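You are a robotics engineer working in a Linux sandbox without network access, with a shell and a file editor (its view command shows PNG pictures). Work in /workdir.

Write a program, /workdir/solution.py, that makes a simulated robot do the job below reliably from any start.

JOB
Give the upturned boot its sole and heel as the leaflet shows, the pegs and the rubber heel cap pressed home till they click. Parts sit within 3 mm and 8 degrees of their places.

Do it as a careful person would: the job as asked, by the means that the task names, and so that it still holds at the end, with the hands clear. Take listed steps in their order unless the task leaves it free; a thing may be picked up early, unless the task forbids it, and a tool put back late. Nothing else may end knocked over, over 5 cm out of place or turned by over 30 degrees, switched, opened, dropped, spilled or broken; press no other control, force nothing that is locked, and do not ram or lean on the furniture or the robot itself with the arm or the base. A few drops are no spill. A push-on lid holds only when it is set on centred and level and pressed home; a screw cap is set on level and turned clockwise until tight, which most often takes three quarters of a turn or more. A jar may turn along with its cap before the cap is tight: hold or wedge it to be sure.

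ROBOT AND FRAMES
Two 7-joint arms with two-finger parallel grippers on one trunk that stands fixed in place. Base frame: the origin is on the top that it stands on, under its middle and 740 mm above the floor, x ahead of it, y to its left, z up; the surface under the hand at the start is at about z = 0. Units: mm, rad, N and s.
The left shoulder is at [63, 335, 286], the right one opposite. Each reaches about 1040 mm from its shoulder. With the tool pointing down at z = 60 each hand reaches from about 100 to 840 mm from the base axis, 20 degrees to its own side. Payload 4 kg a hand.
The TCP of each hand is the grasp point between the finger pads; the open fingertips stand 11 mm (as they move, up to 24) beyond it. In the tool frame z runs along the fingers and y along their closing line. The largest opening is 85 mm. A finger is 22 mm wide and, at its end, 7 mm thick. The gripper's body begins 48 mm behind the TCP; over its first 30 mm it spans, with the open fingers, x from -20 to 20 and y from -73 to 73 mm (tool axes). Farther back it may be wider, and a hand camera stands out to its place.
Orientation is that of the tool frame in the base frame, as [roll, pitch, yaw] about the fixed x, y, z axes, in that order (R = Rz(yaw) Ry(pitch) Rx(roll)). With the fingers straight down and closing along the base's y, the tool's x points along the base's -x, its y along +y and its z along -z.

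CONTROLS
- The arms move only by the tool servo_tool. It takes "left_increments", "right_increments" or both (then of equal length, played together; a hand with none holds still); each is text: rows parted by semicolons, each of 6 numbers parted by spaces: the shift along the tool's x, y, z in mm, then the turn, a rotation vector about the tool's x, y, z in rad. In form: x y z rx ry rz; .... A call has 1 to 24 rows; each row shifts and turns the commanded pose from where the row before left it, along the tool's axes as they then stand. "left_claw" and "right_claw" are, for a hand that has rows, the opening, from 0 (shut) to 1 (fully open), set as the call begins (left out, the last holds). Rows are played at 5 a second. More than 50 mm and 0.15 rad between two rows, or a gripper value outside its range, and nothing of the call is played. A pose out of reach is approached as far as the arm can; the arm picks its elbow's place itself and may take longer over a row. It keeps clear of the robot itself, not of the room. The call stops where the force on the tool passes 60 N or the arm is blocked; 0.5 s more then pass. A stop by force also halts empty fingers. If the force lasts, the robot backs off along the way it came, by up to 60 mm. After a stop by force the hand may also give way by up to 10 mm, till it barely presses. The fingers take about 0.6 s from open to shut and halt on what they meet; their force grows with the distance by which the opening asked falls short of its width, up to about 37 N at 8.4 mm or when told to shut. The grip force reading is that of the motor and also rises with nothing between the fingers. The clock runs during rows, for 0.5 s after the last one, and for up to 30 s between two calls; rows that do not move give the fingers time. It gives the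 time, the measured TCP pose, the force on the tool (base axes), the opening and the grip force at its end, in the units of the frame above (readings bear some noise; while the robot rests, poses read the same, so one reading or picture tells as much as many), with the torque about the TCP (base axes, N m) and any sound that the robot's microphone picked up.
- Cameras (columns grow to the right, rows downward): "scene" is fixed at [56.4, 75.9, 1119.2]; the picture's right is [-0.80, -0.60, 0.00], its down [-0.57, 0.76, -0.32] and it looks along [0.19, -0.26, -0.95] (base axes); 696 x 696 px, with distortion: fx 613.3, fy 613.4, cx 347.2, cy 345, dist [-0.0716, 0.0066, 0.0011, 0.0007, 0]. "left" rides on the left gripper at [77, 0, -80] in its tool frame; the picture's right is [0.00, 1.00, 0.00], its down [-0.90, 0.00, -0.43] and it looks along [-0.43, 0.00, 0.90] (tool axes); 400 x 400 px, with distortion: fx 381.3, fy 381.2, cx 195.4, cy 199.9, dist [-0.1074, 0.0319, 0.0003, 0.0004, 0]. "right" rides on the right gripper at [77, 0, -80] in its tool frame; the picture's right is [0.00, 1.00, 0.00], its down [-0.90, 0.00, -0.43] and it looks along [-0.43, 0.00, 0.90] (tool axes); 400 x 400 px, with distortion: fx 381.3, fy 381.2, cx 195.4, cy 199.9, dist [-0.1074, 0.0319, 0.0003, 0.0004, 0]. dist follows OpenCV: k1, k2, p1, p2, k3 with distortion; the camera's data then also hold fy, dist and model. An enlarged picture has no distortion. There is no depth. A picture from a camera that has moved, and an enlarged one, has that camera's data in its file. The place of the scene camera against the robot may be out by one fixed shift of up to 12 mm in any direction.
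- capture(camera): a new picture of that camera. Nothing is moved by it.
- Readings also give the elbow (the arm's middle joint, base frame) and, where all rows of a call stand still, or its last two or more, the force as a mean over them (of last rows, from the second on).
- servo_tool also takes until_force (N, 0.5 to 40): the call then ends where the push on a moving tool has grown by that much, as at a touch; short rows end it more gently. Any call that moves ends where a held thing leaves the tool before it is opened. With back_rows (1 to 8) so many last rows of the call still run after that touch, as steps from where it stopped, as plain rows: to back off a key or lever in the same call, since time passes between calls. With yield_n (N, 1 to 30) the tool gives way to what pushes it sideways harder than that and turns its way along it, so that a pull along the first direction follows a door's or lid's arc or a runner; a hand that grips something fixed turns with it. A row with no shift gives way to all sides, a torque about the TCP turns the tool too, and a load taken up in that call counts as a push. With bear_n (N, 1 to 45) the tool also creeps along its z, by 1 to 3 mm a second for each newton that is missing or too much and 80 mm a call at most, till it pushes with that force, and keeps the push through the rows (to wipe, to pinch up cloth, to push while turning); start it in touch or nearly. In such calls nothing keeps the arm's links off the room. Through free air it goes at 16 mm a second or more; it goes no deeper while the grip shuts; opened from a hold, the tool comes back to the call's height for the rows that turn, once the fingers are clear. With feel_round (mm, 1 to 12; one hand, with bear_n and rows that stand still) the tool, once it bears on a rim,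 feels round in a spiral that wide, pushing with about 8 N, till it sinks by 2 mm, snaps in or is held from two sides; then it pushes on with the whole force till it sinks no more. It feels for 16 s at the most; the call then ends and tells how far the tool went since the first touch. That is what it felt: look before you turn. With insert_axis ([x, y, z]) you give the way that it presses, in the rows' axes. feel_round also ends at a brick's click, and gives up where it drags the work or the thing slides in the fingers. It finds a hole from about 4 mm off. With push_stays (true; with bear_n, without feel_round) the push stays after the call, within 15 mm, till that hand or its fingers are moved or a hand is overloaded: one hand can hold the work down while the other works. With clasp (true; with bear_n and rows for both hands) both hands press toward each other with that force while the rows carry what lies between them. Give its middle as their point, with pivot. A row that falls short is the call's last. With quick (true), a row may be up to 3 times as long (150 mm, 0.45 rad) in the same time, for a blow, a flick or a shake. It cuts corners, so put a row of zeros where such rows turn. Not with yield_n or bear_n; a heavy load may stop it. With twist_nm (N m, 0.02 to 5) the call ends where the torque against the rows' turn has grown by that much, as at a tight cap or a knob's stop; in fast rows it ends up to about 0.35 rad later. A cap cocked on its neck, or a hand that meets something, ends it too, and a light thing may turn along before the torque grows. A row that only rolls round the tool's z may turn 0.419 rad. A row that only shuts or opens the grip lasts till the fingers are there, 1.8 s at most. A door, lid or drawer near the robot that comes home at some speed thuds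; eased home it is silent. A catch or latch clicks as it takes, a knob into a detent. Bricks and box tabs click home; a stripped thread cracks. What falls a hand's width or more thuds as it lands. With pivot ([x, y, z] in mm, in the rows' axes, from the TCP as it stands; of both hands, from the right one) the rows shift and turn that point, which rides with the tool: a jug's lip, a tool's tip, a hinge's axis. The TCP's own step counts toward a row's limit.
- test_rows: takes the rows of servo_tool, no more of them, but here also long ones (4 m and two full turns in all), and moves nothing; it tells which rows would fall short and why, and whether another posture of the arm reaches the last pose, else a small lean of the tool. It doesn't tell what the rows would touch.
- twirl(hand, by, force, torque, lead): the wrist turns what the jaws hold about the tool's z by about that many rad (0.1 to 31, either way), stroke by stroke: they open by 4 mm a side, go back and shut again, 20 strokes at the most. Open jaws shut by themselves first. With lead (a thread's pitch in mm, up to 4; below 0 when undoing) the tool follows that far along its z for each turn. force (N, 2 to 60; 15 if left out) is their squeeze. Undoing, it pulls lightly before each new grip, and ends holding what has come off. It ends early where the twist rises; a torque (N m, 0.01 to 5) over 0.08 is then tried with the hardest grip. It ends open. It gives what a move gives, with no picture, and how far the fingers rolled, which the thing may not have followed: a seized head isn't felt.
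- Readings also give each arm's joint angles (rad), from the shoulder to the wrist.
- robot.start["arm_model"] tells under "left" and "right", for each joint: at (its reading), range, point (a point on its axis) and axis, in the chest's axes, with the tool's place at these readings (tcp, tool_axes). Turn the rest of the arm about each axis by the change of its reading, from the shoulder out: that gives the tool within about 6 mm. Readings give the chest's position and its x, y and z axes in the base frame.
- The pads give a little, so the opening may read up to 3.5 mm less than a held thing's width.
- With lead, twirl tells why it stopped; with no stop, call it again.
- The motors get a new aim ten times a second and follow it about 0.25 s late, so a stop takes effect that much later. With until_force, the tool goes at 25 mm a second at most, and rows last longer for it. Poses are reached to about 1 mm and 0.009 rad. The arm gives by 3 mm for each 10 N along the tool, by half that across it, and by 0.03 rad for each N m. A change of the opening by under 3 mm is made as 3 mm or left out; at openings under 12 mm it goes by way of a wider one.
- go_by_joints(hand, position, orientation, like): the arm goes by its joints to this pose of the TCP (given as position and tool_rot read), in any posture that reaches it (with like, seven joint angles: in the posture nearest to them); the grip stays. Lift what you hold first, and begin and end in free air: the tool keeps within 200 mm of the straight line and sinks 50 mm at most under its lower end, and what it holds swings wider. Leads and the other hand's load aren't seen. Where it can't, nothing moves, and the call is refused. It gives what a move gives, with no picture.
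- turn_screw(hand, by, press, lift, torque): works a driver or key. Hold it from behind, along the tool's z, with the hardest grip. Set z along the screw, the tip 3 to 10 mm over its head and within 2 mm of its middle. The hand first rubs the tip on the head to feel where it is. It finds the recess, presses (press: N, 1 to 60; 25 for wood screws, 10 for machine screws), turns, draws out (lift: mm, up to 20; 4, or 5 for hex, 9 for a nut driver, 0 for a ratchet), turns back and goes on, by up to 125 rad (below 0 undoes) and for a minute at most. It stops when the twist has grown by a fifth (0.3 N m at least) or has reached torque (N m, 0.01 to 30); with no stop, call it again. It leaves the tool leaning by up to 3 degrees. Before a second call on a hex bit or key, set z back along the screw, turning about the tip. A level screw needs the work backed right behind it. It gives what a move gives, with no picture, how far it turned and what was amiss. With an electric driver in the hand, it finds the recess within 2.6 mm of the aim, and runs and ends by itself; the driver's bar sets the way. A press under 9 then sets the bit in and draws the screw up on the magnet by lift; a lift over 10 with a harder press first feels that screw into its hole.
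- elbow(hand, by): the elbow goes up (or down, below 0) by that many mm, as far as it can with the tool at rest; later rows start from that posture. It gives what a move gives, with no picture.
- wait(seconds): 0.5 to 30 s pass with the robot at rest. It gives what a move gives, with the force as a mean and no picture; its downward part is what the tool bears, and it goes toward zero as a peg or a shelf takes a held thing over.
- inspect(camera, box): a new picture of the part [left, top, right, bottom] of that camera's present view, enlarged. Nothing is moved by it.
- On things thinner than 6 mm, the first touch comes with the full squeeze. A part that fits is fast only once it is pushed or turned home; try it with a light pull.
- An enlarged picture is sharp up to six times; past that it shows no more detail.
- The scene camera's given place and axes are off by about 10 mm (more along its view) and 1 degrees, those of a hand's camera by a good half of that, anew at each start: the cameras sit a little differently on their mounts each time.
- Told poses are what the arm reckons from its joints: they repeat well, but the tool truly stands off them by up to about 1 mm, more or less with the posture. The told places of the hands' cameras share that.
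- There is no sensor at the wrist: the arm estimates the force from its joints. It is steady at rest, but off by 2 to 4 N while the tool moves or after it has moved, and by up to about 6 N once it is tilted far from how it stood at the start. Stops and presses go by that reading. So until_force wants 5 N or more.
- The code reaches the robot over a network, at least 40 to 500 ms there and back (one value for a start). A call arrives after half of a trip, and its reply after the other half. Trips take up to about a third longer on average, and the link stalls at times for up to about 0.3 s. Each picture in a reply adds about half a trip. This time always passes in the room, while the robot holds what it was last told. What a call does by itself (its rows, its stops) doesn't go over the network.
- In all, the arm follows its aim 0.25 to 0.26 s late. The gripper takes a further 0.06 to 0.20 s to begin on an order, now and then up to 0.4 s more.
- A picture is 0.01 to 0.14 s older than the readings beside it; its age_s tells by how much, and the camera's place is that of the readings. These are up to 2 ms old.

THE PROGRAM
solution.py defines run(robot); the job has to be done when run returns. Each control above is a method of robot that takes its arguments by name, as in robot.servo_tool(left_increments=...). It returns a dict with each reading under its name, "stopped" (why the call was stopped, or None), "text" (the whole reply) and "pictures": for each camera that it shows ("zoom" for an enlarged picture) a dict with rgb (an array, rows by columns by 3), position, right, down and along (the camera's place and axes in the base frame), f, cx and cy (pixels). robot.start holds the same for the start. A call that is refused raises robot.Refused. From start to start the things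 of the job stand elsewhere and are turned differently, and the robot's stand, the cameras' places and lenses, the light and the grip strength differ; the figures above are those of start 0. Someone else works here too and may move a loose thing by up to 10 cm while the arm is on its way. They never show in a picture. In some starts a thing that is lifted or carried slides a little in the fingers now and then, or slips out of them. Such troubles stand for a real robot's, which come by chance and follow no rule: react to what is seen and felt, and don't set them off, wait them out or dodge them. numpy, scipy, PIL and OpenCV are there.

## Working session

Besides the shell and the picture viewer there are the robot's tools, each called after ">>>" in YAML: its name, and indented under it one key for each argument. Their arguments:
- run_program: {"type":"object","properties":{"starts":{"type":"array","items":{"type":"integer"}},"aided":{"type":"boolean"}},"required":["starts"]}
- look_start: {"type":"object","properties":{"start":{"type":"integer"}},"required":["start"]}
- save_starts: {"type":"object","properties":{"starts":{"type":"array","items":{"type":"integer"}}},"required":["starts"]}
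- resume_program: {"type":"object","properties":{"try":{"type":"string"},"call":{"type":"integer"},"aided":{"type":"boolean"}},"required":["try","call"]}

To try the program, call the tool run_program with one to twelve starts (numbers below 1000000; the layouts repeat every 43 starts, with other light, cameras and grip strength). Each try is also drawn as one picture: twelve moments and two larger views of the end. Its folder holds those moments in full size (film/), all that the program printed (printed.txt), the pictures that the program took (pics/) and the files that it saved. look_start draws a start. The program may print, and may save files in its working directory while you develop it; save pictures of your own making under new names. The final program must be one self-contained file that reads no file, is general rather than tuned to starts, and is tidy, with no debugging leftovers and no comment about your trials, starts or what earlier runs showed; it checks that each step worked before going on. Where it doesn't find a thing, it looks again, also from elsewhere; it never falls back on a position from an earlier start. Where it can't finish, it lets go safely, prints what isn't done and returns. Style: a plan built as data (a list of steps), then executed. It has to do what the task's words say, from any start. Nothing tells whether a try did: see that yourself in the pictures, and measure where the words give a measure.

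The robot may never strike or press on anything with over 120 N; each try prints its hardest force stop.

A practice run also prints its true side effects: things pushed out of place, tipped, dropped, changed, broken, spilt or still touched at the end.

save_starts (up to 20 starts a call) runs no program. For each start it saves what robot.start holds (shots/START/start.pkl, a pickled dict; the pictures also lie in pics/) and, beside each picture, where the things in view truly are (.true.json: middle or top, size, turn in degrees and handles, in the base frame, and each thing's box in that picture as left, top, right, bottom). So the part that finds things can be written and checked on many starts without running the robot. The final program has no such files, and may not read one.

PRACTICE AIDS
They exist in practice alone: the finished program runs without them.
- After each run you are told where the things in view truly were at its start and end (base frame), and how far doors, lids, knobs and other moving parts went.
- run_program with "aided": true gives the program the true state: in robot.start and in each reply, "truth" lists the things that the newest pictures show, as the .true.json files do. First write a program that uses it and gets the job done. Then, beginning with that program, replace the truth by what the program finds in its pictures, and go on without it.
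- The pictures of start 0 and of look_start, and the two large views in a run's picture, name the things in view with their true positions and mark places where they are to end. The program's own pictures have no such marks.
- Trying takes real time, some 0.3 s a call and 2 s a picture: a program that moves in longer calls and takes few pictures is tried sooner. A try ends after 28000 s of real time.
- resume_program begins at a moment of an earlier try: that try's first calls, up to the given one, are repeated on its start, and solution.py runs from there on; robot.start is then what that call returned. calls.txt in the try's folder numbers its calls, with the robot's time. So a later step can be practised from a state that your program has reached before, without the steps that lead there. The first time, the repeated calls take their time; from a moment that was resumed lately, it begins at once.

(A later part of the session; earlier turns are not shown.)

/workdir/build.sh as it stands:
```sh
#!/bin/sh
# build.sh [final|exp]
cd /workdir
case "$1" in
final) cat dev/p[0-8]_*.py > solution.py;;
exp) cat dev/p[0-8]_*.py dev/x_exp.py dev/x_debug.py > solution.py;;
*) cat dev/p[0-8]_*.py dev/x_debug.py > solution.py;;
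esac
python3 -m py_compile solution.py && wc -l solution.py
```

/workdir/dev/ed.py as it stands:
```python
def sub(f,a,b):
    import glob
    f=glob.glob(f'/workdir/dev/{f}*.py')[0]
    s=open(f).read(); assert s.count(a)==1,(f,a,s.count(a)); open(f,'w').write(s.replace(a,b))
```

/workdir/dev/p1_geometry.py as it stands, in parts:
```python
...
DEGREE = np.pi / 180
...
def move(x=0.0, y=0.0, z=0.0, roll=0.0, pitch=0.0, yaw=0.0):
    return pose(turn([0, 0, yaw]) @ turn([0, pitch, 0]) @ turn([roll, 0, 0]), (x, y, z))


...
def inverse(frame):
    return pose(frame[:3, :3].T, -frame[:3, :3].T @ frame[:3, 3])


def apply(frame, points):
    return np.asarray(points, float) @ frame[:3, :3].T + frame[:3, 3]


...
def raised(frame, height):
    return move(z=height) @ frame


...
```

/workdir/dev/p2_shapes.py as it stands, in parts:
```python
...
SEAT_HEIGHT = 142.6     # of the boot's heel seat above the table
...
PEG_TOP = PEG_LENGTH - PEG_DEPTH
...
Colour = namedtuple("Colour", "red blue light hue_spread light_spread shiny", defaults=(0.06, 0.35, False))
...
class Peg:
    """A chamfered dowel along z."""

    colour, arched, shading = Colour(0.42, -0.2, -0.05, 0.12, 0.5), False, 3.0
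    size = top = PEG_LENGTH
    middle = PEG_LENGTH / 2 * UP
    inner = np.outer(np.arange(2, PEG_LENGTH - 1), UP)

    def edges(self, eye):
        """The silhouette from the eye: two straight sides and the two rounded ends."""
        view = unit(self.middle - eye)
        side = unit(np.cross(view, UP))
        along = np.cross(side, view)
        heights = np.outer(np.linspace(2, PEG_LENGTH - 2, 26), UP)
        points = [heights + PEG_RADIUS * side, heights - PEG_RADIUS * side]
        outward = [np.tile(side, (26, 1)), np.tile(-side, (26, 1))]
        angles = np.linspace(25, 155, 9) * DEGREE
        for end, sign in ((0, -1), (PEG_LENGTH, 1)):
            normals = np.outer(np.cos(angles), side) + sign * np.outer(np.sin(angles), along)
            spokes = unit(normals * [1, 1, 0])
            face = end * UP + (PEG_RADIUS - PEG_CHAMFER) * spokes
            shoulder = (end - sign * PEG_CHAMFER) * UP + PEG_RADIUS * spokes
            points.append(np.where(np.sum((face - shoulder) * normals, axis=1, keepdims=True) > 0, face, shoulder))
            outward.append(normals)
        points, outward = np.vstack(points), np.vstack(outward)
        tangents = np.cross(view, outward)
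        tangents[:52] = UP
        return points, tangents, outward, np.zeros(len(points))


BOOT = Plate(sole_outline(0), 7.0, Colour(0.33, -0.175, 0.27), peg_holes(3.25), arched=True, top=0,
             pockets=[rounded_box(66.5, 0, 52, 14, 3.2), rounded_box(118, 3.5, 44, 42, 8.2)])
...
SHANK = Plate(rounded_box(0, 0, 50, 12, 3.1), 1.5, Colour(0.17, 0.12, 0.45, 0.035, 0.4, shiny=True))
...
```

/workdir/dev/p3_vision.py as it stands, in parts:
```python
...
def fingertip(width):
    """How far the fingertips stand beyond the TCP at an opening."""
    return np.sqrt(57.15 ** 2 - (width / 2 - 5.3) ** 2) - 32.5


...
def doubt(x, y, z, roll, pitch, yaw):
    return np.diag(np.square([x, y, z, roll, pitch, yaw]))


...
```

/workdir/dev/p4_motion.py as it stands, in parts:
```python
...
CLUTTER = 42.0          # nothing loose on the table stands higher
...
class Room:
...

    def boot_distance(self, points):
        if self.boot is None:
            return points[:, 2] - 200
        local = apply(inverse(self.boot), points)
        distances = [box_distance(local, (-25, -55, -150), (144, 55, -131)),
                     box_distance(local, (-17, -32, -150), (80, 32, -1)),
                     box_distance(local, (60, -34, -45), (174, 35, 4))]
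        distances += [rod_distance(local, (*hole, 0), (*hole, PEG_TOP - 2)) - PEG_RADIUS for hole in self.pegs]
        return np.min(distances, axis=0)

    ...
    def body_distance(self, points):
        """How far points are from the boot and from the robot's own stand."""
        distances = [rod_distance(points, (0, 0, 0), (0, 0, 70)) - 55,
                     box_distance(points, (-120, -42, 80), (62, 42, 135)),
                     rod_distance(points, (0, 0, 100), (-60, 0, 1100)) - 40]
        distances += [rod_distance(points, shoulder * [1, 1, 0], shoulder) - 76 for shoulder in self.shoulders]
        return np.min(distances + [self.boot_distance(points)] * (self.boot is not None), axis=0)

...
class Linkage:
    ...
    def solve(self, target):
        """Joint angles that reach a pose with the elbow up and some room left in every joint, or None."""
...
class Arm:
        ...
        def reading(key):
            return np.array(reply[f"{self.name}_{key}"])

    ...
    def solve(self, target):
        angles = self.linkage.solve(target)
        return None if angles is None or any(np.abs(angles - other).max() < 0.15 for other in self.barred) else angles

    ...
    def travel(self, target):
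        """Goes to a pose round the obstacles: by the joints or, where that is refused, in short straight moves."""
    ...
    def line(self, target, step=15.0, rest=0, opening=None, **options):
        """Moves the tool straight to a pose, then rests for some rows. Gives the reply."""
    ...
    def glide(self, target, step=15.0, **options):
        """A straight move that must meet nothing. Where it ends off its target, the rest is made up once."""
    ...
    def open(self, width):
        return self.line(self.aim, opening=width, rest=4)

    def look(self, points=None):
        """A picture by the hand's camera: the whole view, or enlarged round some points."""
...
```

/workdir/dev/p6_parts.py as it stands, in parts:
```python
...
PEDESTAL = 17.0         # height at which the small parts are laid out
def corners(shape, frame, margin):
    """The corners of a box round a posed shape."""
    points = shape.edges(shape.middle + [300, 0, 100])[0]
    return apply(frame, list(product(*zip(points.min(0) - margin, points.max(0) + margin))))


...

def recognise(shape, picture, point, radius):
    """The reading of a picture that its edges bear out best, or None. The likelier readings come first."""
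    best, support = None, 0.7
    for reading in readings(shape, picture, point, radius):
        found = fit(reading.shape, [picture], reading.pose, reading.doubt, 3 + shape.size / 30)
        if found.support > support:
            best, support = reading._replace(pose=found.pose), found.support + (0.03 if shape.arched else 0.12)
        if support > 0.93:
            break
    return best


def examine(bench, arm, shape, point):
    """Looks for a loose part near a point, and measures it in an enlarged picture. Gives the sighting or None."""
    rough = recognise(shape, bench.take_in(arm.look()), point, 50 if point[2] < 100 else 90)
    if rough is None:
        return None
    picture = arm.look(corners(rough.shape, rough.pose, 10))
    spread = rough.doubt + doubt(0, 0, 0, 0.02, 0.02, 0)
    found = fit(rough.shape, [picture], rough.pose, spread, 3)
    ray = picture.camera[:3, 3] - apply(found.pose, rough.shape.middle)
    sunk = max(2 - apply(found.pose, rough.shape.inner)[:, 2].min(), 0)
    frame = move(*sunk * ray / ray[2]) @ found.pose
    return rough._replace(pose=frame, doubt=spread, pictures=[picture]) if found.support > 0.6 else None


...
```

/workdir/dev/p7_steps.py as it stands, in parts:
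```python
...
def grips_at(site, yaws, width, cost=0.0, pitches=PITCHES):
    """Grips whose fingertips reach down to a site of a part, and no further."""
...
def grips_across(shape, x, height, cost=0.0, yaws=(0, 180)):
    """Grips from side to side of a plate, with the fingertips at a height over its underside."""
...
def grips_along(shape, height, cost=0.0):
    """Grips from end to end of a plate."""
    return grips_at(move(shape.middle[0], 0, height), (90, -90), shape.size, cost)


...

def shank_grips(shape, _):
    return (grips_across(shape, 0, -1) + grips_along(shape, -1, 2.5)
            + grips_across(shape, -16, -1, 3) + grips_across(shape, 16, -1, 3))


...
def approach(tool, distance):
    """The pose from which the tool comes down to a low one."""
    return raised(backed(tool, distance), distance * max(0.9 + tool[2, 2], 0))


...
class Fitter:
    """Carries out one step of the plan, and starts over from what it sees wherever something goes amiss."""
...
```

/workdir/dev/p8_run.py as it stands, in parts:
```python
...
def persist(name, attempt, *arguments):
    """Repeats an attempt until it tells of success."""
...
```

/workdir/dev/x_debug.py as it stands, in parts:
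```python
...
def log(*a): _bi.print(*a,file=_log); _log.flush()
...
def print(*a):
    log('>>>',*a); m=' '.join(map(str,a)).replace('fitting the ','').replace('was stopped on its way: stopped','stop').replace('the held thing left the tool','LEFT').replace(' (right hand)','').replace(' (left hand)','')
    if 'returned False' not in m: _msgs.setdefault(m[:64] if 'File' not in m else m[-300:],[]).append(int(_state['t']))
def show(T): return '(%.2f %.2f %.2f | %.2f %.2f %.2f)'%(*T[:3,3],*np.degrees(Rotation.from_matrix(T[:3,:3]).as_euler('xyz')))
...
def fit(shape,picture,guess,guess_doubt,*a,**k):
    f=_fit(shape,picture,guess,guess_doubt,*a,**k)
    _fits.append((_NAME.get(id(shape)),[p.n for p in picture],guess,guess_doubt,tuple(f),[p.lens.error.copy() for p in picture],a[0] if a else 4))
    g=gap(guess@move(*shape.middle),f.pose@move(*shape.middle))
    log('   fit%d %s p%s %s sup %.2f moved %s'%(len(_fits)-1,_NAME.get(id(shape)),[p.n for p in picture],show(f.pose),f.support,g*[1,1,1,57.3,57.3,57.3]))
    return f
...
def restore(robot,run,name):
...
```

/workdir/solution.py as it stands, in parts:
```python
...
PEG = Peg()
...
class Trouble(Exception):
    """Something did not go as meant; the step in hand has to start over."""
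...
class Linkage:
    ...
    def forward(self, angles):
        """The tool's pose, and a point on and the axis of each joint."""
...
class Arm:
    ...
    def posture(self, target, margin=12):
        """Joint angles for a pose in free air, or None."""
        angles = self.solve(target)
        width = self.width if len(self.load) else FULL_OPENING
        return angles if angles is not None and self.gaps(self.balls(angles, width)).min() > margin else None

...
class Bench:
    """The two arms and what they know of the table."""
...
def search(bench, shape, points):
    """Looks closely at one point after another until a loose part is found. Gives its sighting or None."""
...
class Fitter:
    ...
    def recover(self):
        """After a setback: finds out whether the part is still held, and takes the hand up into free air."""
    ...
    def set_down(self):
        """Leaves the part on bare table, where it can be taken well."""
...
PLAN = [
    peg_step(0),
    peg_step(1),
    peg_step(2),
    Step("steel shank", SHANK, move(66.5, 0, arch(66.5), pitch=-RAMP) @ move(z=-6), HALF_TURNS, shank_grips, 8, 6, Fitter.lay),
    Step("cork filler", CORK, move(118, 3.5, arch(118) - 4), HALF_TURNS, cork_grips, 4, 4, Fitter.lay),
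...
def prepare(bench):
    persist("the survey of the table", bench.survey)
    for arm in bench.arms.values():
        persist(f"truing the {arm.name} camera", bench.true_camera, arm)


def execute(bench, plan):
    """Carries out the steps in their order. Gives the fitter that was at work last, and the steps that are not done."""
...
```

View /workdir/pics/a.png

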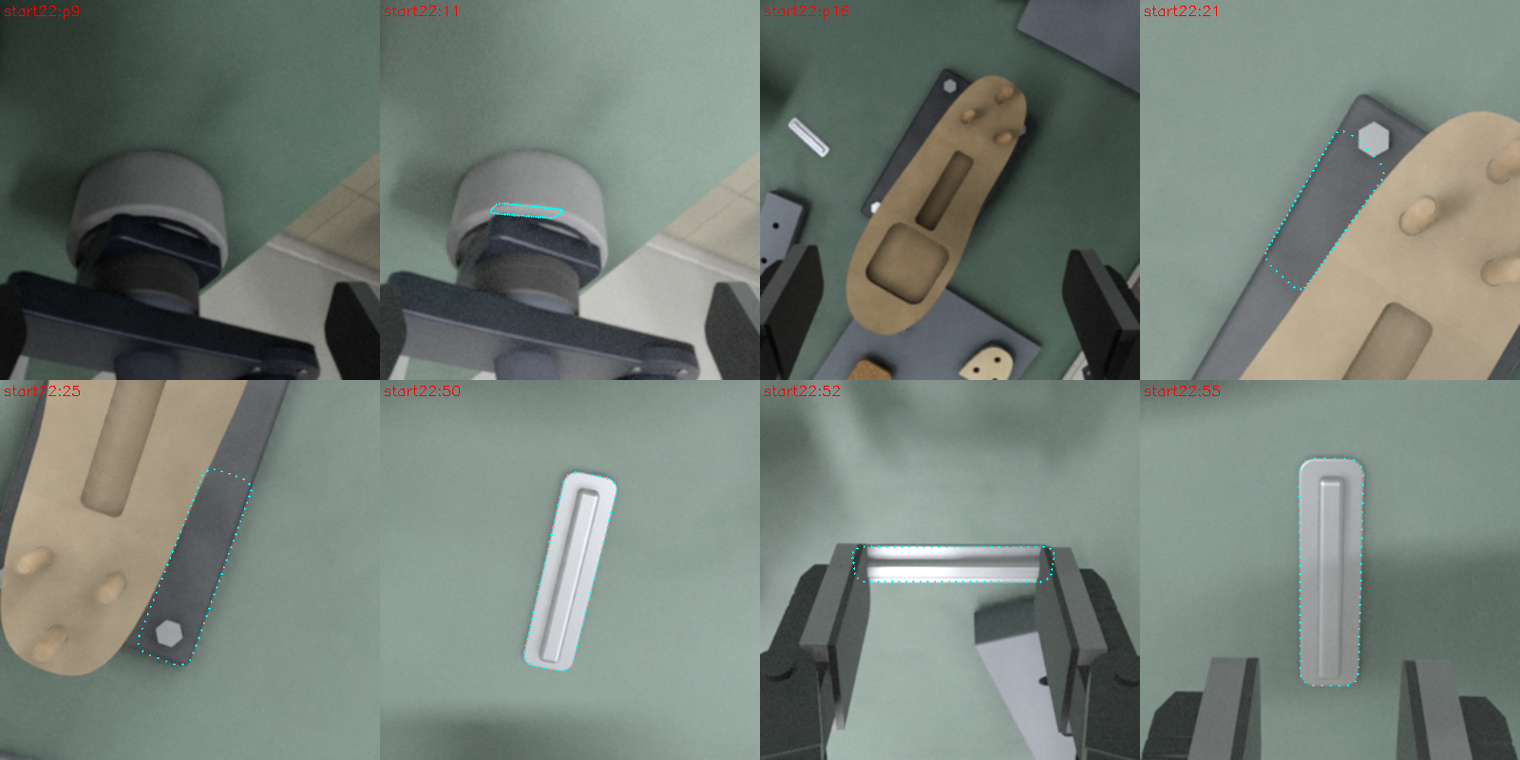

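```bash
cd /workdir/dev; cat > /tmp/e1.py <<'E'
from ed import *
sub('p4','''    def boot_distance(self, points):''','''    def bears(self, points, overhang):
        """Whether a loose thing can lie where these points are: on the table, a board or, with some overhang, the boot."""
        middle, lowest = points.mean(0), points[:, 2].min()
        if lowest < CLUTTER:
            return self.body_distance(middle[None])[0] > -10
        over_boot = cv2.pointPolygonTest(np.float32(BOOT.outline), tuple(apply(inverse(self.boot), middle)[:2]), True)
        return over_boot > -overhang and lowest < SEAT_HEIGHT + PEG_TOP + 12

    def boot_distance(self, points):''')
sub('p6','''def recognise(shape, picture, point, radius):''','''def recognise(room, shape, picture, point, radius):''')
sub('p6','''        if found.support > support:
''','''        overhang = shape.size / 2 if len(shape.holes) else 3
        if found.support > support and room.bears(apply(found.pose, reading.shape.inner), overhang):
''')
sub('p6','''recognise(shape, bench.take_in''','''recognise(bench.room, shape, bench.take_in''')
sub('p2','''    colour, arched, shading = Colour(0.42, -0.2, -0.05, 0.12, 0.5), False, 3.0''','''    colour, arched, holes, shading = Colour(0.42, -0.2, -0.05, 0.12, 0.5), False, (), 3.0''')
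sub('p7','''def shank_grips(shape, _):
    return (grips_across(shape, 0, -1) + grips_along(shape, -1, 2.5)
            + grips_across(shape, -16, -1, 3) + grips_across(shape, 16, -1, 3))
''','''def shank_grips(shape, frame):
    """Where the fingertips cannot reach under its thin plate, a hard squeeze would make them ride up on it."""
    across = grips_across(shape, 0, -1) + grips_across(shape, -16, -1, 3) + grips_across(shape, 16, -1, 3)
    squeeze = 20 if abs(frame[2, 3] - PEDESTAL) < 3 else 3
    return [grip._replace(squeeze=squeeze) for grip in across] + grips_along(shape, -1, 2.5)
''')
E
PYTHONPATH=. python3 /tmp/e1.py
cat > x_exp.py <<'E'
def experiment(robot):
    b,plan=restore(robot,'041_start22','steel shank')
    for a in b.arms.values(): a.aim=a.tool
    b.active=b.right
    f=Fitter(b,plan[0]); f.tumbled=True; f.places=[np.array([129.,58,10])]
    persist('x',f.attempt)
E
cd ..; ./build.sh exp; grep -n "servo_tool\|go_by" runs/051_start22/calls.txt | tail -22 | cut -c1-90
```

```text
1850 solution.py
173:173 385.6 s servo_tool
175:175 391.3 s go_by_joints
178:178 397.3 s go_by_joints
179:179 399.2 s servo_tool
181:181 401.0 s servo_tool
182:182 404.5 s servo_tool
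183:183 406.6 s servo_tool
184:184 408.4 s servo_tool
186:186 410.5 s go_by_joints
187:187 414.1 s servo_tool
188:188 416.0 s servo_tool
189:189 417.7 s servo_tool
190:190 419.3 s go_by_joints
191:191 421.2 s servo_tool
194:194 423.9 s go_by_joints
195:195 429.2 s go_by_joints
196:196 431.3 s servo_tool
198:198 433.1 s servo_tool
199:199 436.6 s servo_tool
200:200 438.5 s servo_tool
201:201 441.2 s servo_tool
202:202 442.3 s servo_tool
```

>>> resume_program:
  try: "051_start22"
  call: 189

```text
start 22: the program ran to its end; ended at 725 s after 125 calls; force stops 0; side effects: none; picture: runs/056_start22/film.png
truly, at the start (base frame, mm): leather midsole middle [439.0, 434.0, 17.0], turned 63.0 degrees; rubber outsole middle [257.0, 321.0, 16.0], turned -126.0 degrees; brown heel lift middle [406.0, -258.0, 19.0], turned -93.0 degrees; cream heel lift middle [414.0, -89.0, 19.0], turned -93.0 degrees; red heel lift middle [410.0, -174.0, 19.0], turned -93.0 degrees; steel shank middle [315.0, -86.0, 19.0], turned -93.0 degrees; cork filler middle [311.0, -170.0, 19.0], turned -93.0 degrees; rubber heel cap middle [306.0, -255.0, 21.0], turned -93.0 degrees; leaflet middle [594.0, 26.0, 133.0], turned -89.0 degrees; heel board middle [356.0, -172.0, 9.0], turned -93.0 degrees; sole board middle [346.0, 346.0, 14.0], turned -84.0 degrees
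truly, at the end (base frame, mm): leather midsole middle [439.0, 434.0, 17.0], turned 63.0 degrees; rubber outsole middle [257.0, 321.0, 16.0], turned -126.0 degrees; brown heel lift middle [406.0, -258.0, 19.0], turned -93.0 degrees; cream heel lift middle [414.0, -89.0, 19.0], turned -93.0 degrees; red heel lift middle [410.0, -174.0, 19.0], turned -93.0 degrees; steel shank middle [364.0, 187.0, 2.0], turned 129.0 degrees; cork filler middle [311.0, -170.0, 19.0], turned -93.0 degrees; beech peg middle [255.0, 105.0, 152.0], turned -92.0 degrees; beech peg middle [267.0, 127.0, 152.0], turned -75.0 degrees; beech peg middle [280.0, 105.0, 152.0], turned -104.0 degrees; rubber heel cap middle [306.0, -255.0, 21.0], turned -93.0 degrees; sole board middle [346.0, 346.0, 14.0], turned -84.0 degrees; leaflet middle [594.0, 26.0, 133.0], turned -89.0 degrees; heel board middle [356.0, -172.0, 9.0], turned -93.0 degrees; peg block middle [153.0, -112.0, 8.0], turned -81.0 degrees
x: the fingers did not close on it @572x7 | lution.py", line 1848, in run
    try: _run(robot)
         ~~~~^^^^^^^
  File "solution.py", line 1739, in experiment
    persist('x',f.attempt)
    ~~~~~~~^^^^^^^^^^^^^^^
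  File "solution.py", line 1700, in persist
    raise Trouble(f"{name} did not succeed")
<run_path>.Trouble: x did not succeed
 @725
```

```bash
cd /workdir; cut -c1-180 runs/056_start22/log.txt | tail -32
```

```text
  l line t691 #114 [364.6 189.   48.8] err [ 0.12  0.29  0.46  0.15 -0.06  0.01] w21.1/0 F[1. 1. 2.] {'until_force': 15.0}  
  l line t695 #115 [364.7 189.2  20.8] err [ 0.01  0.3  -3.63  0.09  0.06  0.06] w21.1/0 F[1. 0. 3.] {'until_force': 8.0} stopped in row 14 (left hand): the force on the tool chang
  l line t697 #116 [364.7 189.2  24.4] err [ 0.16  0.42 -1.1   0.09  0.06  0.06] w9.0/0 F[1. 0. 5.] {'opening': 9.0}  
  l line t698 #117 [364.7 189.2  24.4] err [ 0.26  0.63 -0.21  0.09  0.06  0.06] w20.7/0 F[2. 1. 2.] {'opening': 21.0}  
  l line t699 #118 [364.6 188.9  48.4] err [-0.14 -0.07  0.3   0.09  0.06  0.06] w20.7/0 F[ 0.  1. -0.]   
>>> x: the fingers did not close on it
  l line t702 #119 [364.6 188.9  83.4] err [ 0.56 -0.14  0.4   0.09  0.17  0.06] w20.7/0 F[ 1.  0. -1.] {'until_force': 15.0}  
  l travel t705 #120 [352.6 211.4 134.7] err [ 0.37  0.28 -0.46  0.02 -0.23 -0.16] w20.7/0 F[ 1. -1. -1.]   
  l line t707 #121 [352.6 211.4 134.7] err [ 0.39  0.2  -0.34  0.02 -0.23 -0.16] w85.0/0 F[ 1. -1. -1.] {'opening': 85.0}  
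   fit30 SHANK p[33] (363.83 188.33 -1.70 | -0.01 0.00 129.01) sup 1.00 moved [ 0.14 -0.54 -2.21 -0.01  0.   -2.99]
   fit31 SHANK p[34] (363.80 188.39 -1.51 | -0.08 -0.05 129.09) sup 1.00 moved [ 0.06 -0.02  0.19 -0.07 -0.05  0.08]
  grip left (-16.00 -0.00 23.65 | 180.00 0.00 180.00) pitch 0 cost 3.0 side 1 cpu 0.1
  l travel t713 #125 [374.  175.7  69.7] err [ 0.02 -0.75  0.26  0.01 -0.24  0.02] w85.0/0 F[1. 1. 0.]   
  l line t715 #126 [374.  175.7  69.7] err [-0.11 -0.6   0.36  0.01 -0.12  0.02] w20.7/0 F[1. 1. 0.] {'opening': 21.0}  
   fit32 SHANK p[34, 35] (363.77 188.57 -0.19 | -0.38 1.32 129.14) sup 1.00 moved [ 0.39 -0.04 -0.72 -0.3   1.37  0.06]
  l line t717 #128 [372.9 176.8  48.9] err [-0.6  -0.19 -0.19 -0.12 -0.12 -0.04] w20.7/0 F[ 0. -0.  3.] {'until_force': 15.0}  
  l line t721 #129 [373.4 176.5  20.9] err [ 0.16 -0.47 -3.46 -0.12 -0.12  0.02] w20.7/0 F[-0.  0.  3.] {'until_force': 8.0} stopped in row 14 (left hand): the force on the tool ch
  l line t722 #130 [373.3 176.5  24.4] err [ 0.33 -0.35 -1.1  -0.12 -0.12  0.02] w9.4/0 F[0. 2. 4.] {'opening': 9.0}  
  l line t724 #131 [373.3 176.5  24.4] err [ 0.31 -0.34  0.1  -0.12 -0.12  0.02] w21.1/0 F[-0.  1. -0.] {'opening': 21.0}  
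  l line t725 #132 [372.9 176.9  48.4] err [-0.48  0.35  0.37 -0.12 -0.12  0.02] w21.1/0 F[ 1.  1. -1.]   
>>> x: the fingers did not close on it
>>> Traceback (most recent call last):
  File "solution.py", line 1848, in run
    try: _run(robot)
         ~~~~^^^^^^^
  File "solution.py", line 1739, in experiment
    persist('x',f.attempt)
    ~~~~~~~^^^^^^^^^^^^^^^
  File "solution.py", line 1700, in persist
    raise Trouble(f"{name} did not succeed")
<run_path>.Trouble: x did not succeed
```

```bash
cd /workdir; grep -E "grip |u8|until_force': 8|opening': (9|30)|>>>|set_down" runs/056_start22/log.txt | cut -c1-150 | head -40
```

```text
  grip left (-0.00 -0.00 23.65 | 180.00 0.00 180.00) pitch 0 cost 0.0 side 1 cpu 0.0
  l line t568 #47 [373.3 198.3  20.8] err [-0.2   0.09 -3.36 -0.04 -0.13  0.04] w21.1/1 F[ 1. -1.  5.] {'until_force': 8.0} stopped in row 14 (left ha
  l line t570 #48 [373.3 198.3  24.2] err [ 0.18 -0.39 -1.19  0.08 -0.13  0.04] w8.2/0 F[ 0. -1.  5.] {'opening': 9.0}  
>>> x: the fingers did not close on it
  grip left (-0.00 -0.00 23.65 | 180.00 0.00 180.00) pitch 0 cost 0.0 side 1 cpu 0.1
  l line t593 #60 [370.4 194.9  20.7] err [-0.23 -0.23 -3.67 -0.18  0.09 -0.06] w20.7/0 F[ 0. -1.  2.] {'until_force': 8.0} stopped in row 14 (left ha
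  l line t594 #61 [370.4 194.9  24.4] err [ 0.19 -0.28 -1.   -0.07  0.14 -0.06] w9.8/0 F[0. 1. 5.] {'opening': 9.0}  
>>> x: the fingers did not close on it
  grip left (-16.00 -0.00 23.65 | 180.00 0.00 180.00) pitch 0 cost 3.0 side 1 cpu 0.1
  l line t618 #74 [378.1 181.1  20.9] err [ 0.22 -0.17 -3.46  0.14 -0.06  0.14] w21.1/0 F[-0. -0.  4.] {'until_force': 8.0} stopped in row 14 (left ha
  l line t620 #75 [378.  181.2  24.4] err [ 0.55  0.08 -1.19  0.14 -0.06  0.14] w8.6/0 F[-1.  0.  4.] {'opening': 9.0}  
>>> x: the fingers did not close on it
  grip left (-0.00 -0.00 23.65 | 180.00 0.00 180.00) pitch 0 cost 0.0 side 1 cpu 0.1
  l line t644 #88 [368.1 193.6  20.9] err [ 0.06 -0.39 -3.13 -0.26 -0.46 -0.02] w21.1/1 F[-0. -0. 10.] {'until_force': 8.0}  
  l line t646 #89 [368.1 193.6  20.9] err [ 0.62  0.04 -4.42 -0.15 -0.12  0.09] w8.6/1 F[-1.  0. 12.] {'opening': 9.0}  
>>> x: the fingers did not close on it
  grip left (16.00 -0.00 23.65 | 180.00 0.00 180.00) pitch 0 cost 3.0 side 1 cpu 0.0
  l line t669 #101 [357.4 203.8  20.8] err [ 0.49  0.24 -3.42  0.08  0.05 -0.1 ] w21.4/0 F[-0.  1.  3.] {'until_force': 8.0} stopped in row 14 (left h
  l line t671 #102 [357.4 203.7  24.2] err [ 0.73 -0.08 -1.4   0.2   0.17 -0.1 ] w9.0/0 F[1. 1. 3.] {'opening': 9.0}  
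>>> x: the fingers did not close on it
  grip left (-0.00 -0.00 23.65 | 180.00 0.00 180.00) pitch 0 cost 0.0 side 1 cpu 0.1
  l line t695 #115 [364.7 189.2  20.8] err [ 0.01  0.3  -3.63  0.09  0.06  0.06] w21.1/0 F[1. 0. 3.] {'until_force': 8.0} stopped in row 14 (left hand
  l line t697 #116 [364.7 189.2  24.4] err [ 0.16  0.42 -1.1   0.09  0.06  0.06] w9.0/0 F[1. 0. 5.] {'opening': 9.0}  
>>> x: the fingers did not close on it
  grip left (-16.00 -0.00 23.65 | 180.00 0.00 180.00) pitch 0 cost 3.0 side 1 cpu 0.1
  l line t721 #129 [373.4 176.5  20.9] err [ 0.16 -0.47 -3.46 -0.12 -0.12  0.02] w20.7/0 F[-0.  0.  3.] {'until_force': 8.0} stopped in row 14 (left h
  l line t722 #130 [373.3 176.5  24.4] err [ 0.33 -0.35 -1.1  -0.12 -0.12  0.02] w9.4/0 F[0. 2. 4.] {'opening': 9.0}  
>>> x: the fingers did not close on it
>>> Traceback (most recent call last):
```

```bash
cd /workdir; cat > dev/x_exp.py <<'E'
def experiment(robot):
    b,plan=restore(robot,'041_start22','steel shank')
    for a in b.arms.values(): a.aim=a.tool
    b.active=arm=b.left
    frame=move(363.8,188.5,0,yaw=129.1*DEGREE); res=[]
    for h,w0,w1,pitch in ((1.8,14,2,0),(1.8,14,0,0),(1.0,11,2,0),(-1.0,15,2,0),(1.8,14,2,20),(-1.5,16,9,25),(-1.5,16,0,25),(2.3,14,2,0)):
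        def tl(fr): return fr@grips_at(move(z=h),(180,),w0,pitches=(pitch,))[0].tool
        arm.glide(approach(tl(frame),45),opening=w0+6,rest=3)
        f=fit(SHANK,[arm.look(corners(SHANK,frame,12))],frame,doubt(4,4,0.01,0.001,0.001,0.1),5); frame=f.pose
        t=tl(frame); arm.open(w0); arm.glide(raised(t,8)); arm.line(t,2,rest=2); z0=arm.tool[2,3]-t[2,3]; f0=arm.force[2]
        arm.open(w1); z1=arm.tool[2,3]-t[2,3]; wa=arm.width; f1=arm.force[2]
        r=arm.line(raised(t,12),3,rest=2); wb=arm.width
        arm.line(raised(t,max(z1,0)+0.5),3); arm.open(w0+4)
        res.append('h%.1f %d>%d p%d: sup %.1f z %.1f>%.1f F %.0f>%.0f w %.1f %.1f %s'%(h,w0,w1,pitch,f.support,z0,z1,f0,f1,wa,wb,(r['stopped'] or '')[:30]))
    _bi.print('\n'.join(res))
E
./build.sh exp; tail -3 runs/056_start22/calls.txt
```

```text
1859 solution.py
312 722.2 s servo_tool
313 724.1 s servo_tool
314 725.2 s servo_tool
```

>>> resume_program:
  try: "056_start22"
  call: 314

```text
start 22: the program ran to its end; ended at 797 s after 49 calls; force stops 0; side effects: none; picture: runs/057_start22/film.png
truly, at the start (base frame, mm): leather midsole middle [439.0, 434.0, 17.0], turned 63.0 degrees; rubber outsole middle [257.0, 321.0, 16.0], turned -126.0 degrees; brown heel lift middle [406.0, -258.0, 19.0], turned -93.0 degrees; cream heel lift middle [414.0, -89.0, 19.0], turned -93.0 degrees; red heel lift middle [410.0, -174.0, 19.0], turned -93.0 degrees; steel shank middle [315.0, -86.0, 19.0], turned -93.0 degrees; cork filler middle [311.0, -170.0, 19.0], turned -93.0 degrees; rubber heel cap middle [306.0, -255.0, 21.0], turned -93.0 degrees; leaflet middle [594.0, 26.0, 133.0], turned -89.0 degrees; heel board middle [356.0, -172.0, 9.0], turned -93.0 degrees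; sole board middle [346.0, 346.0, 14.0], turned -84.0 degrees
truly, at the end (base frame, mm): leather midsole middle [439.0, 434.0, 17.0], turned 63.0 degrees; rubber outsole middle [257.0, 321.0, 16.0], turned -126.0 degrees; brown heel lift middle [406.0, -258.0, 19.0], turned -93.0 degrees; cream heel lift middle [414.0, -89.0, 19.0], turned -93.0 degrees; red heel lift middle [410.0, -174.0, 19.0], turned -93.0 degrees; steel shank middle [360.0, 185.0, 2.0], turned 133.0 degrees; cork filler middle [311.0, -170.0, 19.0], turned -93.0 degrees; beech peg middle [255.0, 105.0, 152.0], turned -92.0 degrees; beech peg middle [267.0, 127.0, 152.0], turned -75.0 degrees; beech peg middle [280.0, 105.0, 152.0], turned -104.0 degrees; rubber heel cap middle [306.0, -255.0, 21.0], turned -93.0 degrees; sole board middle [346.0, 346.0, 14.0], turned -84.0 degrees; leaflet middle [594.0, 26.0, 133.0], turned -89.0 degrees; heel board middle [356.0, -172.0, 9.0], turned -93.0 degrees; peg block middle [153.0, -112.0, 8.0], turned -81.0 degrees
iment
    arm.glide(approach(tl(frame),45),opening=w0+6,rest=3)
    ~~~~~~~~~^^^^^^^^^^^^^^^^^^^^^^^^^^^^^^^^^^^^^^^^^^^^
  File "solution.py", line 857, in glide
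    raise Trouble(f"the {self.name} hand did not get where it was sent")
<run_path>.Trouble: the left hand did not get where it was sent
 @796
```

```bash
cd /workdir; grep -E " line |fit" runs/057_start22/log.txt | sed 's/err \[ *[-0-9.]* *[-0-9.]* *\([-0-9.]*\)[^]]*\]/ez \1/' | cut -c1-130
```

```text
  l line t729 #10 [363.8 188.5  71.4] ez -0.48 w21.1/0 F[1. 0. 0.] {'opening': 20.0}  
   fit0 SHANK p[9] (362.69 186.82 -0.00 | -0.00 0.00 129.14) sup 1.00 moved [-0.6   1.92 -0.   -0.    0.    0.04]
  l line t731 #12 [363.8 188.5  71.4] ez -0.28 w14.4/0 F[1. 0. 0.] {'opening': 14.0}  
  l line t733 #13 [362.7 186.8  34.4] ez 0.22 w14.4/0 F[ 1. -0.  1.]   
  l line t734 #14 [362.7 186.8  26.4] ez -0.58 w14.4/0 F[1. 1. 3.]   
  l line t736 #15 [362.7 186.8  26.4] ez -1.28 w2.3/0 F[0. 1. 4.] {'opening': 2.0}  
  l line t738 #16 [362.7 186.8  38.4] ez -0.58 w2.7/0 F[-1. -1. -2.]   
  l line t740 #17 [362.7 186.8  28.2] ez -0.2 w2.7/0 F[-1. -1.  3.]   
  l line t741 #18 [362.7 186.8  28.2] ez -0.2 w17.6/0 F[-1. -1.  3.] {'opening': 18.0}  
  l line t743 #19 [362.7 186.8  71.4] ez -0.18 w20.7/0 F[-0.  0. -1.] {'opening': 20.0}  
   fit1 SHANK p[10] (362.62 187.12 -0.00 | -0.00 0.01 129.12) sup 1.00 moved [ 0.28 -0.13 -0.   -0.    0.01 -0.02]
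  l line t745 #21 [362.7 186.8  71.4] ez -0.08 w13.7/0 F[-0.  0. -1.] {'opening': 14.0}  
  l line t746 #22 [362.6 187.1  34.4] ez -0.18 w13.7/0 F[ 1. -0.  1.]   
  l line t748 #23 [362.6 187.1  26.4] ez -0.58 w13.7/0 F[ 2. -0.  2.]   
  l line t750 #24 [362.6 187.1  26.4] ez -1.48 w0.0/32 F[ 2. -1.  4.] {'opening': 0.0}  
  l line t751 #25 [362.6 187.1  38.4] ez 3.72 w0.0/35 F[ 0.  0. -1.]  stopped in row 3 (left hand): the held thing left the tool; 
  l line t753 #26 [362.6 187.1  28.4] ez -0.1 w0.0/34 F[2. 0. 1.]   
  l line t754 #27 [362.6 187.1  28.4] ez -0.1 w17.9/0 F[1. 1. 1.] {'opening': 18.0}  
  l line t756 #28 [362.6 187.1  70.6] ez -0.45 w17.9/0 F[ 1.  0. -2.] {'opening': 17.0}  
   fit2 SHANK p[11] (362.24 187.07 -0.00 | -0.00 0.02 129.29) sup 1.00 moved [ 0.2   0.32 -0.   -0.    0.01  0.17]
  l line t758 #30 [362.6 187.1  70.6] ez -0.35 w10.9/0 F[ 1.  0. -2.] {'opening': 11.0}  
  l line t759 #31 [362.2 187.1  33.6] ez -0.45 w10.9/0 F[1. 1. 2.]   
  l line t761 #32 [362.2 187.1  25.6] ez -0.35 w10.9/0 F[1. 0. 2.]   
  l line t763 #33 [362.2 187.1  25.6] ez -1.85 w0.0/33 F[ 1. -0.  5.] {'opening': 2.0}  
  l line t764 #34 [362.2 187.1  37.6] ez 4.35 w2.0/0 F[ 1. -0. -1.]  stopped in row 3 (left hand): the held thing left the tool; t
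  l line t765 #35 [362.2 187.1  28. ] ez -0.1 w2.0/0 F[1. 1. 0.]   
  l line t767 #36 [362.2 187.1  28. ] ez -0.1 w14.8/0 F[1. 1. 0.] {'opening': 15.0}  
  l line t769 #37 [362.2 187.1  68.6] ez 0.21 w20.7/0 F[ 0.  0. -1.] {'opening': 21.0}  
   fit3 SHANK p[12] (361.17 186.88 -0.00 | -0.00 0.02 128.92) sup 1.00 moved [ 0.53  0.94 -0.   -0.    0.01 -0.37]
  l line t771 #39 [362.2 187.1  68.6] ez 0.41 w14.8/0 F[ 0.  0. -1.] {'opening': 15.0}  
  l line t772 #40 [361.2 186.9  31.6] ez 0.01 w14.8/0 F[-1.  1.  1.]   
  l line t774 #41 [361.2 186.9  23.6] ez -0.69 w14.8/0 F[1. 2. 1.]   
  l line t776 #42 [361.2 186.9  23.6] ez -1.89 w4.7/39 F[ 0. -1.  6.] {'opening': 2.0}  
  l line t778 #43 [361.2 186.9  35.6] ez 0.41 w4.7/40 F[ 1.  1. -1.]   
  l line t779 #44 [361.2 186.9  26. ] ez -0.5 w4.7/39 F[1. 1. 3.]   
  l line t781 #45 [361.2 186.9  26. ] ez -0.3 w18.7/0 F[0. 1. 2.] {'opening': 19.0}  
  l line t783 #46 [351.4 199.   71. ] ez -0.21 w18.7/0 F[ 2.  1. -2.] {'opening': 20.0}  
   fit4 SHANK p[13] (360.07 186.56 -0.00 | -0.00 0.03 128.95) sup 1.00 moved [ 0.45  1.06 -0.   -0.    0.    0.03]
  l line t785 #48 [351.4 199.   71. ] ez -0.12 w14.0/0 F[ 2.  1. -2.] {'opening': 14.0}  
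  l line t786 #49 [360.  186.7  36.7] ez -0.26 w14.0/0 F[-0.  0.  2.]   
  l line t788 #50 [360.  186.7  28.7] ez 0.08 w14.0/0 F[1. 1. 1.]   
  l line t791 #51 [360.  186.7  28.7] ez -1.09 w0.0/33 F[-0. -1.  3.] {'opening': 2.0}  
  l line t792 #52 [360.  186.7  40.7] ez 4.9 w2.0/0 F[-0. -1. -1.]  stopped in row 3 (left hand): the held thing left the tool; th
  l line t793 #53 [360.  186.7  30.3] ez 0.05 w2.0/0 F[-1.  0. -0.]   
  l line t795 #54 [360.  186.7  30.3] ez -0.03 w17.9/0 F[-1.  0. -0.] {'opening': 18.0}  
  l line t796 #55 [347.8 201.7  66.2] ez 32.84 w21.8/0 F[ 0.  0. -1.] {'opening': 22.0}  left hand out of reach, approached as far
  l line t797 #56 [347.8 201.7  66.2] ez 30.58 w21.8/0 F[ 0.  1. -1.] {'opening': 22.0}  left hand out of reach, approached as far
  File "solution.py", line 1857, in run
  File "solution.py", line 1741, in experiment
  File "solution.py", line 857, in glide
```

```bash
cd /workdir; cat > dev/x_exp.py <<'E'
def experiment(robot):
    b,plan=restore(robot,'041_start22','steel shank')
    for a in b.arms.values(): a.aim=a.tool
    b.active=arm=b.left
    frame=move(363.8,188.5,0,yaw=129.1*DEGREE); res=[]
    try:
      for yaw,h,w0,w1 in [(180,-1,15,2),(180,-2.5,15,2),(180,-2.5,15,3.5),(180,-1,21,0),(180,-4,15,2),(180,-1,15,3.5),(180,-1,21,3),(180,-2.5,21,3),(180,-1,15,2),(180,-2.5,15,2),(90,-1,56,42),(90,-1,56,30),(90,-2.5,56,42),(90,1,56,42),(90,1,56,30),(90,-2.5,56,30)]:
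        def tl(fr):
            ts=[fr@grips_at(move(z=h),(y,),w1 if yaw==180 else 45,pitches=(0,))[0].tool for y in ((yaw,) if yaw==180 else (90,-90))]
            return min(ts,key=lambda t:9 if arm.solve(t) is None else abs(arm.solve(t)[6]))
        arm.travel(approach(tl(frame),45)); arm.open(w0+6)
        f=fit(SHANK,[arm.look(corners(SHANK,frame,12))],frame,doubt(4,4,0.01,0.001,0.001,0.1),5); frame=f.pose
        t=tl(frame); arm.open(w0); arm.glide(raised(t,8)); arm.line(t,2,rest=2); z0=arm.tool[2,3]-fingertip(arm.width); f0=arm.force[2]
        arm.open(w1); z1=arm.tool[2,3]-fingertip(arm.width); wa=arm.width; f1=arm.force[2]
        r=arm.line(raised(t,14),3,rest=2); wb=arm.width; g=r['left_grip_force']
        arm.line(raised(t,z1-h+0.7),3); arm.open(w0+4); arm.line(raised(t,30))
        res.append('y%d h%.1f %d>%d: sup %.1f z %.1f>%.1f F %.0f>%.0f w %.1f %.1f/%.0f %s'%(yaw,h,w0,w1,f.support,z0,z1,f0,f1,wa,wb,g,(r['stopped'] or '')[30:50]))
    finally: _bi.print('\n'.join(res))
E
./build.sh exp
```

```text
1862 solution.py
```

>>> resume_program:
  try: "056_start22"
  call: 314

```text
start 22: the program ran to its end; ended at 993 s after 178 calls; force stops 0; side effects: none; picture: runs/058_start22/film.png
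truly, at the start (base frame, mm): leather midsole middle [439.0, 434.0, 17.0], turned 63.0 degrees; rubber outsole middle [257.0, 321.0, 16.0], turned -126.0 degrees; brown heel lift middle [406.0, -258.0, 19.0], turned -93.0 degrees; cream heel lift middle [414.0, -89.0, 19.0], turned -93.0 degrees; red heel lift middle [410.0, -174.0, 19.0], turned -93.0 degrees; steel shank middle [315.0, -86.0, 19.0], turned -93.0 degrees; cork filler middle [311.0, -170.0, 19.0], turned -93.0 degrees; rubber heel cap middle [306.0, -255.0, 21.0], turned -93.0 degrees; leaflet middle [594.0, 26.0, 133.0], turned -89.0 degrees; heel board middle [356.0, -172.0, 9.0], turned -93.0 degrees; sole board middle [346.0, 346.0, 14.0], turned -84.0 degrees
truly, at the end (base frame, mm): leather midsole middle [439.0, 434.0, 17.0], turned 63.0 degrees; rubber outsole middle [257.0, 321.0, 16.0], turned -126.0 degrees; brown heel lift middle [406.0, -258.0, 19.0], turned -93.0 degrees; cream heel lift middle [414.0, -89.0, 19.0], turned -93.0 degrees; red heel lift middle [410.0, -174.0, 19.0], turned -93.0 degrees; steel shank middle [356.0, 181.0, 2.0], turned 129.0 degrees; cork filler middle [311.0, -170.0, 19.0], turned -93.0 degrees; beech peg middle [255.0, 105.0, 152.0], turned -92.0 degrees; beech peg middle [267.0, 127.0, 152.0], turned -75.0 degrees; beech peg middle [280.0, 105.0, 152.0], turned -104.0 degrees; rubber heel cap middle [306.0, -255.0, 21.0], turned -93.0 degrees; sole board middle [346.0, 346.0, 14.0], turned -84.0 degrees; leaflet middle [594.0, 26.0, 133.0], turned -89.0 degrees; heel board middle [356.0, -172.0, 9.0], turned -93.0 degrees; peg block middle [153.0, -112.0, 8.0], turned -81.0 degrees
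y180 h-1.0 15>2: sup 1.0 z -0.3>0.9 F 6>7 w 4.7 4.7/40 
y180 h-2.5 15>2: sup 1.0 z -0.3>0.7 F 8>9 w 4.7 4.7/40 
y180 h-2.5 15>3: sup 1.0 z -0.4>0.9 F 9>9 w 4.7 4.7/40 
y180 h-1.0 21>0: sup 1.0 z -0.4>1.1 F 3>7 w 4.7 4.7/40 
y180 h-4.0 15>2: sup 1.0 z -0.5>0.8 F 13>14 w 4.7 4.7/41 
y180 h-1.0 15>3: sup 1.0 z -0.3>0.8 F 3>6 w 4.7 4.7/40 
y180 h-1.0 21>3: sup 1.0 z -0.2>1.0 F 2>4 w 4.7 4.7/41 
y180 h-2.5 21>3: sup 1.0 z -0.4>0.9 F 8>8 w 4.7 4.7/40 
y180 h-1.0 15>2: sup 1.0 z -0.2>0.9 F 5>7 w 4.7 4.7/40 
y180 h-2.5 15>2: sup 1.0 z -0.4>0.8 F 6>10 w 4.7 4.7/40 
y90 h-1.0 56>42: sup 1.0 z 1.4>1.4 F 1>5 w 44.1 44.1/20 
y90 h-1.0 56>30: sup 1.0 z 1.2>1.3 F 3>7 w 44.1 44.1/43 
y90 h-2.5 56>42: sup 1.0 z -0.2>1.1 F 2>10 w 44.1 44.1/21 
y90 h1.0 56>42: sup 1.0 z 3.1>2.9 F 2>5 w 42.5 42.1/0 
y90 h1.0 56>30: sup 1.0 z 3.2>1.4 F 0>1 w 44.1 44.1/43 
y90 h-2.5 56>30: sup 1.0 z 0.1>1.5 F 1>9 w 44.1 44.1/43
```

```bash
cd /workdir/dev; cat > /tmp/e1.py <<'E'
from ed import *
sub('p7','''def shank_grips(shape, frame):
    """Where the fingertips cannot reach under its thin plate, a hard squeeze would make them ride up on it."""
    across = grips_across(shape, 0, -1) + grips_across(shape, -16, -1, 3) + grips_across(shape, 16, -1, 3)
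    squeeze = 20 if abs(frame[2, 3] - PEDESTAL) < 3 else 3
    return [grip._replace(squeeze=squeeze) for grip in across] + grips_along(shape, -1, 2.5)
''','''def shank_grips(shape, _):
    """Where it lies flat, the fingertips ride over its thin plate and hold the rib."""
    return (grips_across(shape, 0, -1) + grips_along(shape, -1, 4)
            + grips_across(shape, -14, -1, 3) + grips_across(shape, 14, -1, 3))
''')
E
PYTHONPATH=. python3 /tmp/e1.py
cat > x_drop.py <<'E'


# ---- forced drops (practice only)
_DROP=dict(p=1.0,names='')
_truth={}
class _Spy:
    def __init__(s,r): s._r=r
    def __getattr__(s,k):
        v=getattr(s._r,k)
        if k not in ('capture','inspect'): return v
        def f(**a):
            r=v(**a); t=r.get('truth')
            if t is not None: _truth['now']=t['things'] if isinstance(t,dict) and 'things' in t else t
            return r
        return f
def _true(step):
    key='peg' if step.shape is PEG else step.name
    try: return ' '.join('%s y%d t%d'%(t['centre'],t['yaw'],t['tilt']) for t in _truth.get('now',[]) if key in t['name'] and 'block' not in t['name'])
    except Exception as e: return str(_truth.get('now'))[:200]
_bring=Fitter.bring
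def _br(self):
    arm=self.arm; rng=_truth['rng']
    if not hasattr(self,'_dropped'):
        self._dropped=True
        if rng.random()<_DROP['p'] and __import__('re').search(_DROP['names'],self.step.name):
            def travel(target):
                del arm.travel
                route=arm.route(target)
                if route is None: return arm.travel(target)
                stops=[arm.angles]+[s.angles for s in route]; u=rng.uniform(0.1,0.85)*len(route); k=int(u)
                for s in route[:k]: arm.travel(s.tool)
                tool=arm.linkage.forward(stops[k]+(u-k)*(stops[k+1]-stops[k]))[0]
                t2=raised(tool,15)@move(0,0,0,*rng.normal(0,0.25,2))
                arm.travel(t2 if arm.posture(t2,8) is not None and arm.route(t2) else tool)
                arm.open(max(arm.width,self.grip.width)+14); arm.open(max(self.grip.width-self.grip.squeeze,0))
                log('  FORCED DROP at',show(arm.tool)); raise Trouble('drop')
            arm.travel=travel
    try: return _bring(self)
    finally: vars(arm).pop('travel',None)
Fitter.bring=_br
_cg0=Fitter.choose_grip
def _cg1(self):
    log('  TRUTH',_true(self.step),'| found',apply(self.found.pose,self.found.shape.middle).round(0),'side',self.found.side); return _cg0(self)
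Fitter.choose_grip=_cg1
def experiment(robot):
    _truth['rng']=np.random.default_rng(int(abs(robot.start['pictures']['left']['rgb'].astype(int).sum()))+_DROP.get('seed',0))
    bench=Bench(_Spy(robot)); prepare(bench); bad=[]
    for step in PLAN:
        fitter,undone=execute(bench,[step])
        if undone:
            bad.append(step.name); log('FAILED',step.name)
            try:
                fitter.recover()
                if fitter.held is not None: fitter.set_down()
            except Trouble: pass
            if step.shape is PEG: bench.room.pegs.append(step.seat[:2,3])
    _bi.print('FAILED:',bad)
E
cd ..; sed -i 's#^exp) #drop) cat dev/p[0-8]_*.py dev/x_drop.py dev/x_debug.py > solution.py;;\nexp) #' build.sh; ./build.sh drop; ./build.sh
```

```text
1900 solution.py
1843 solution.py
```

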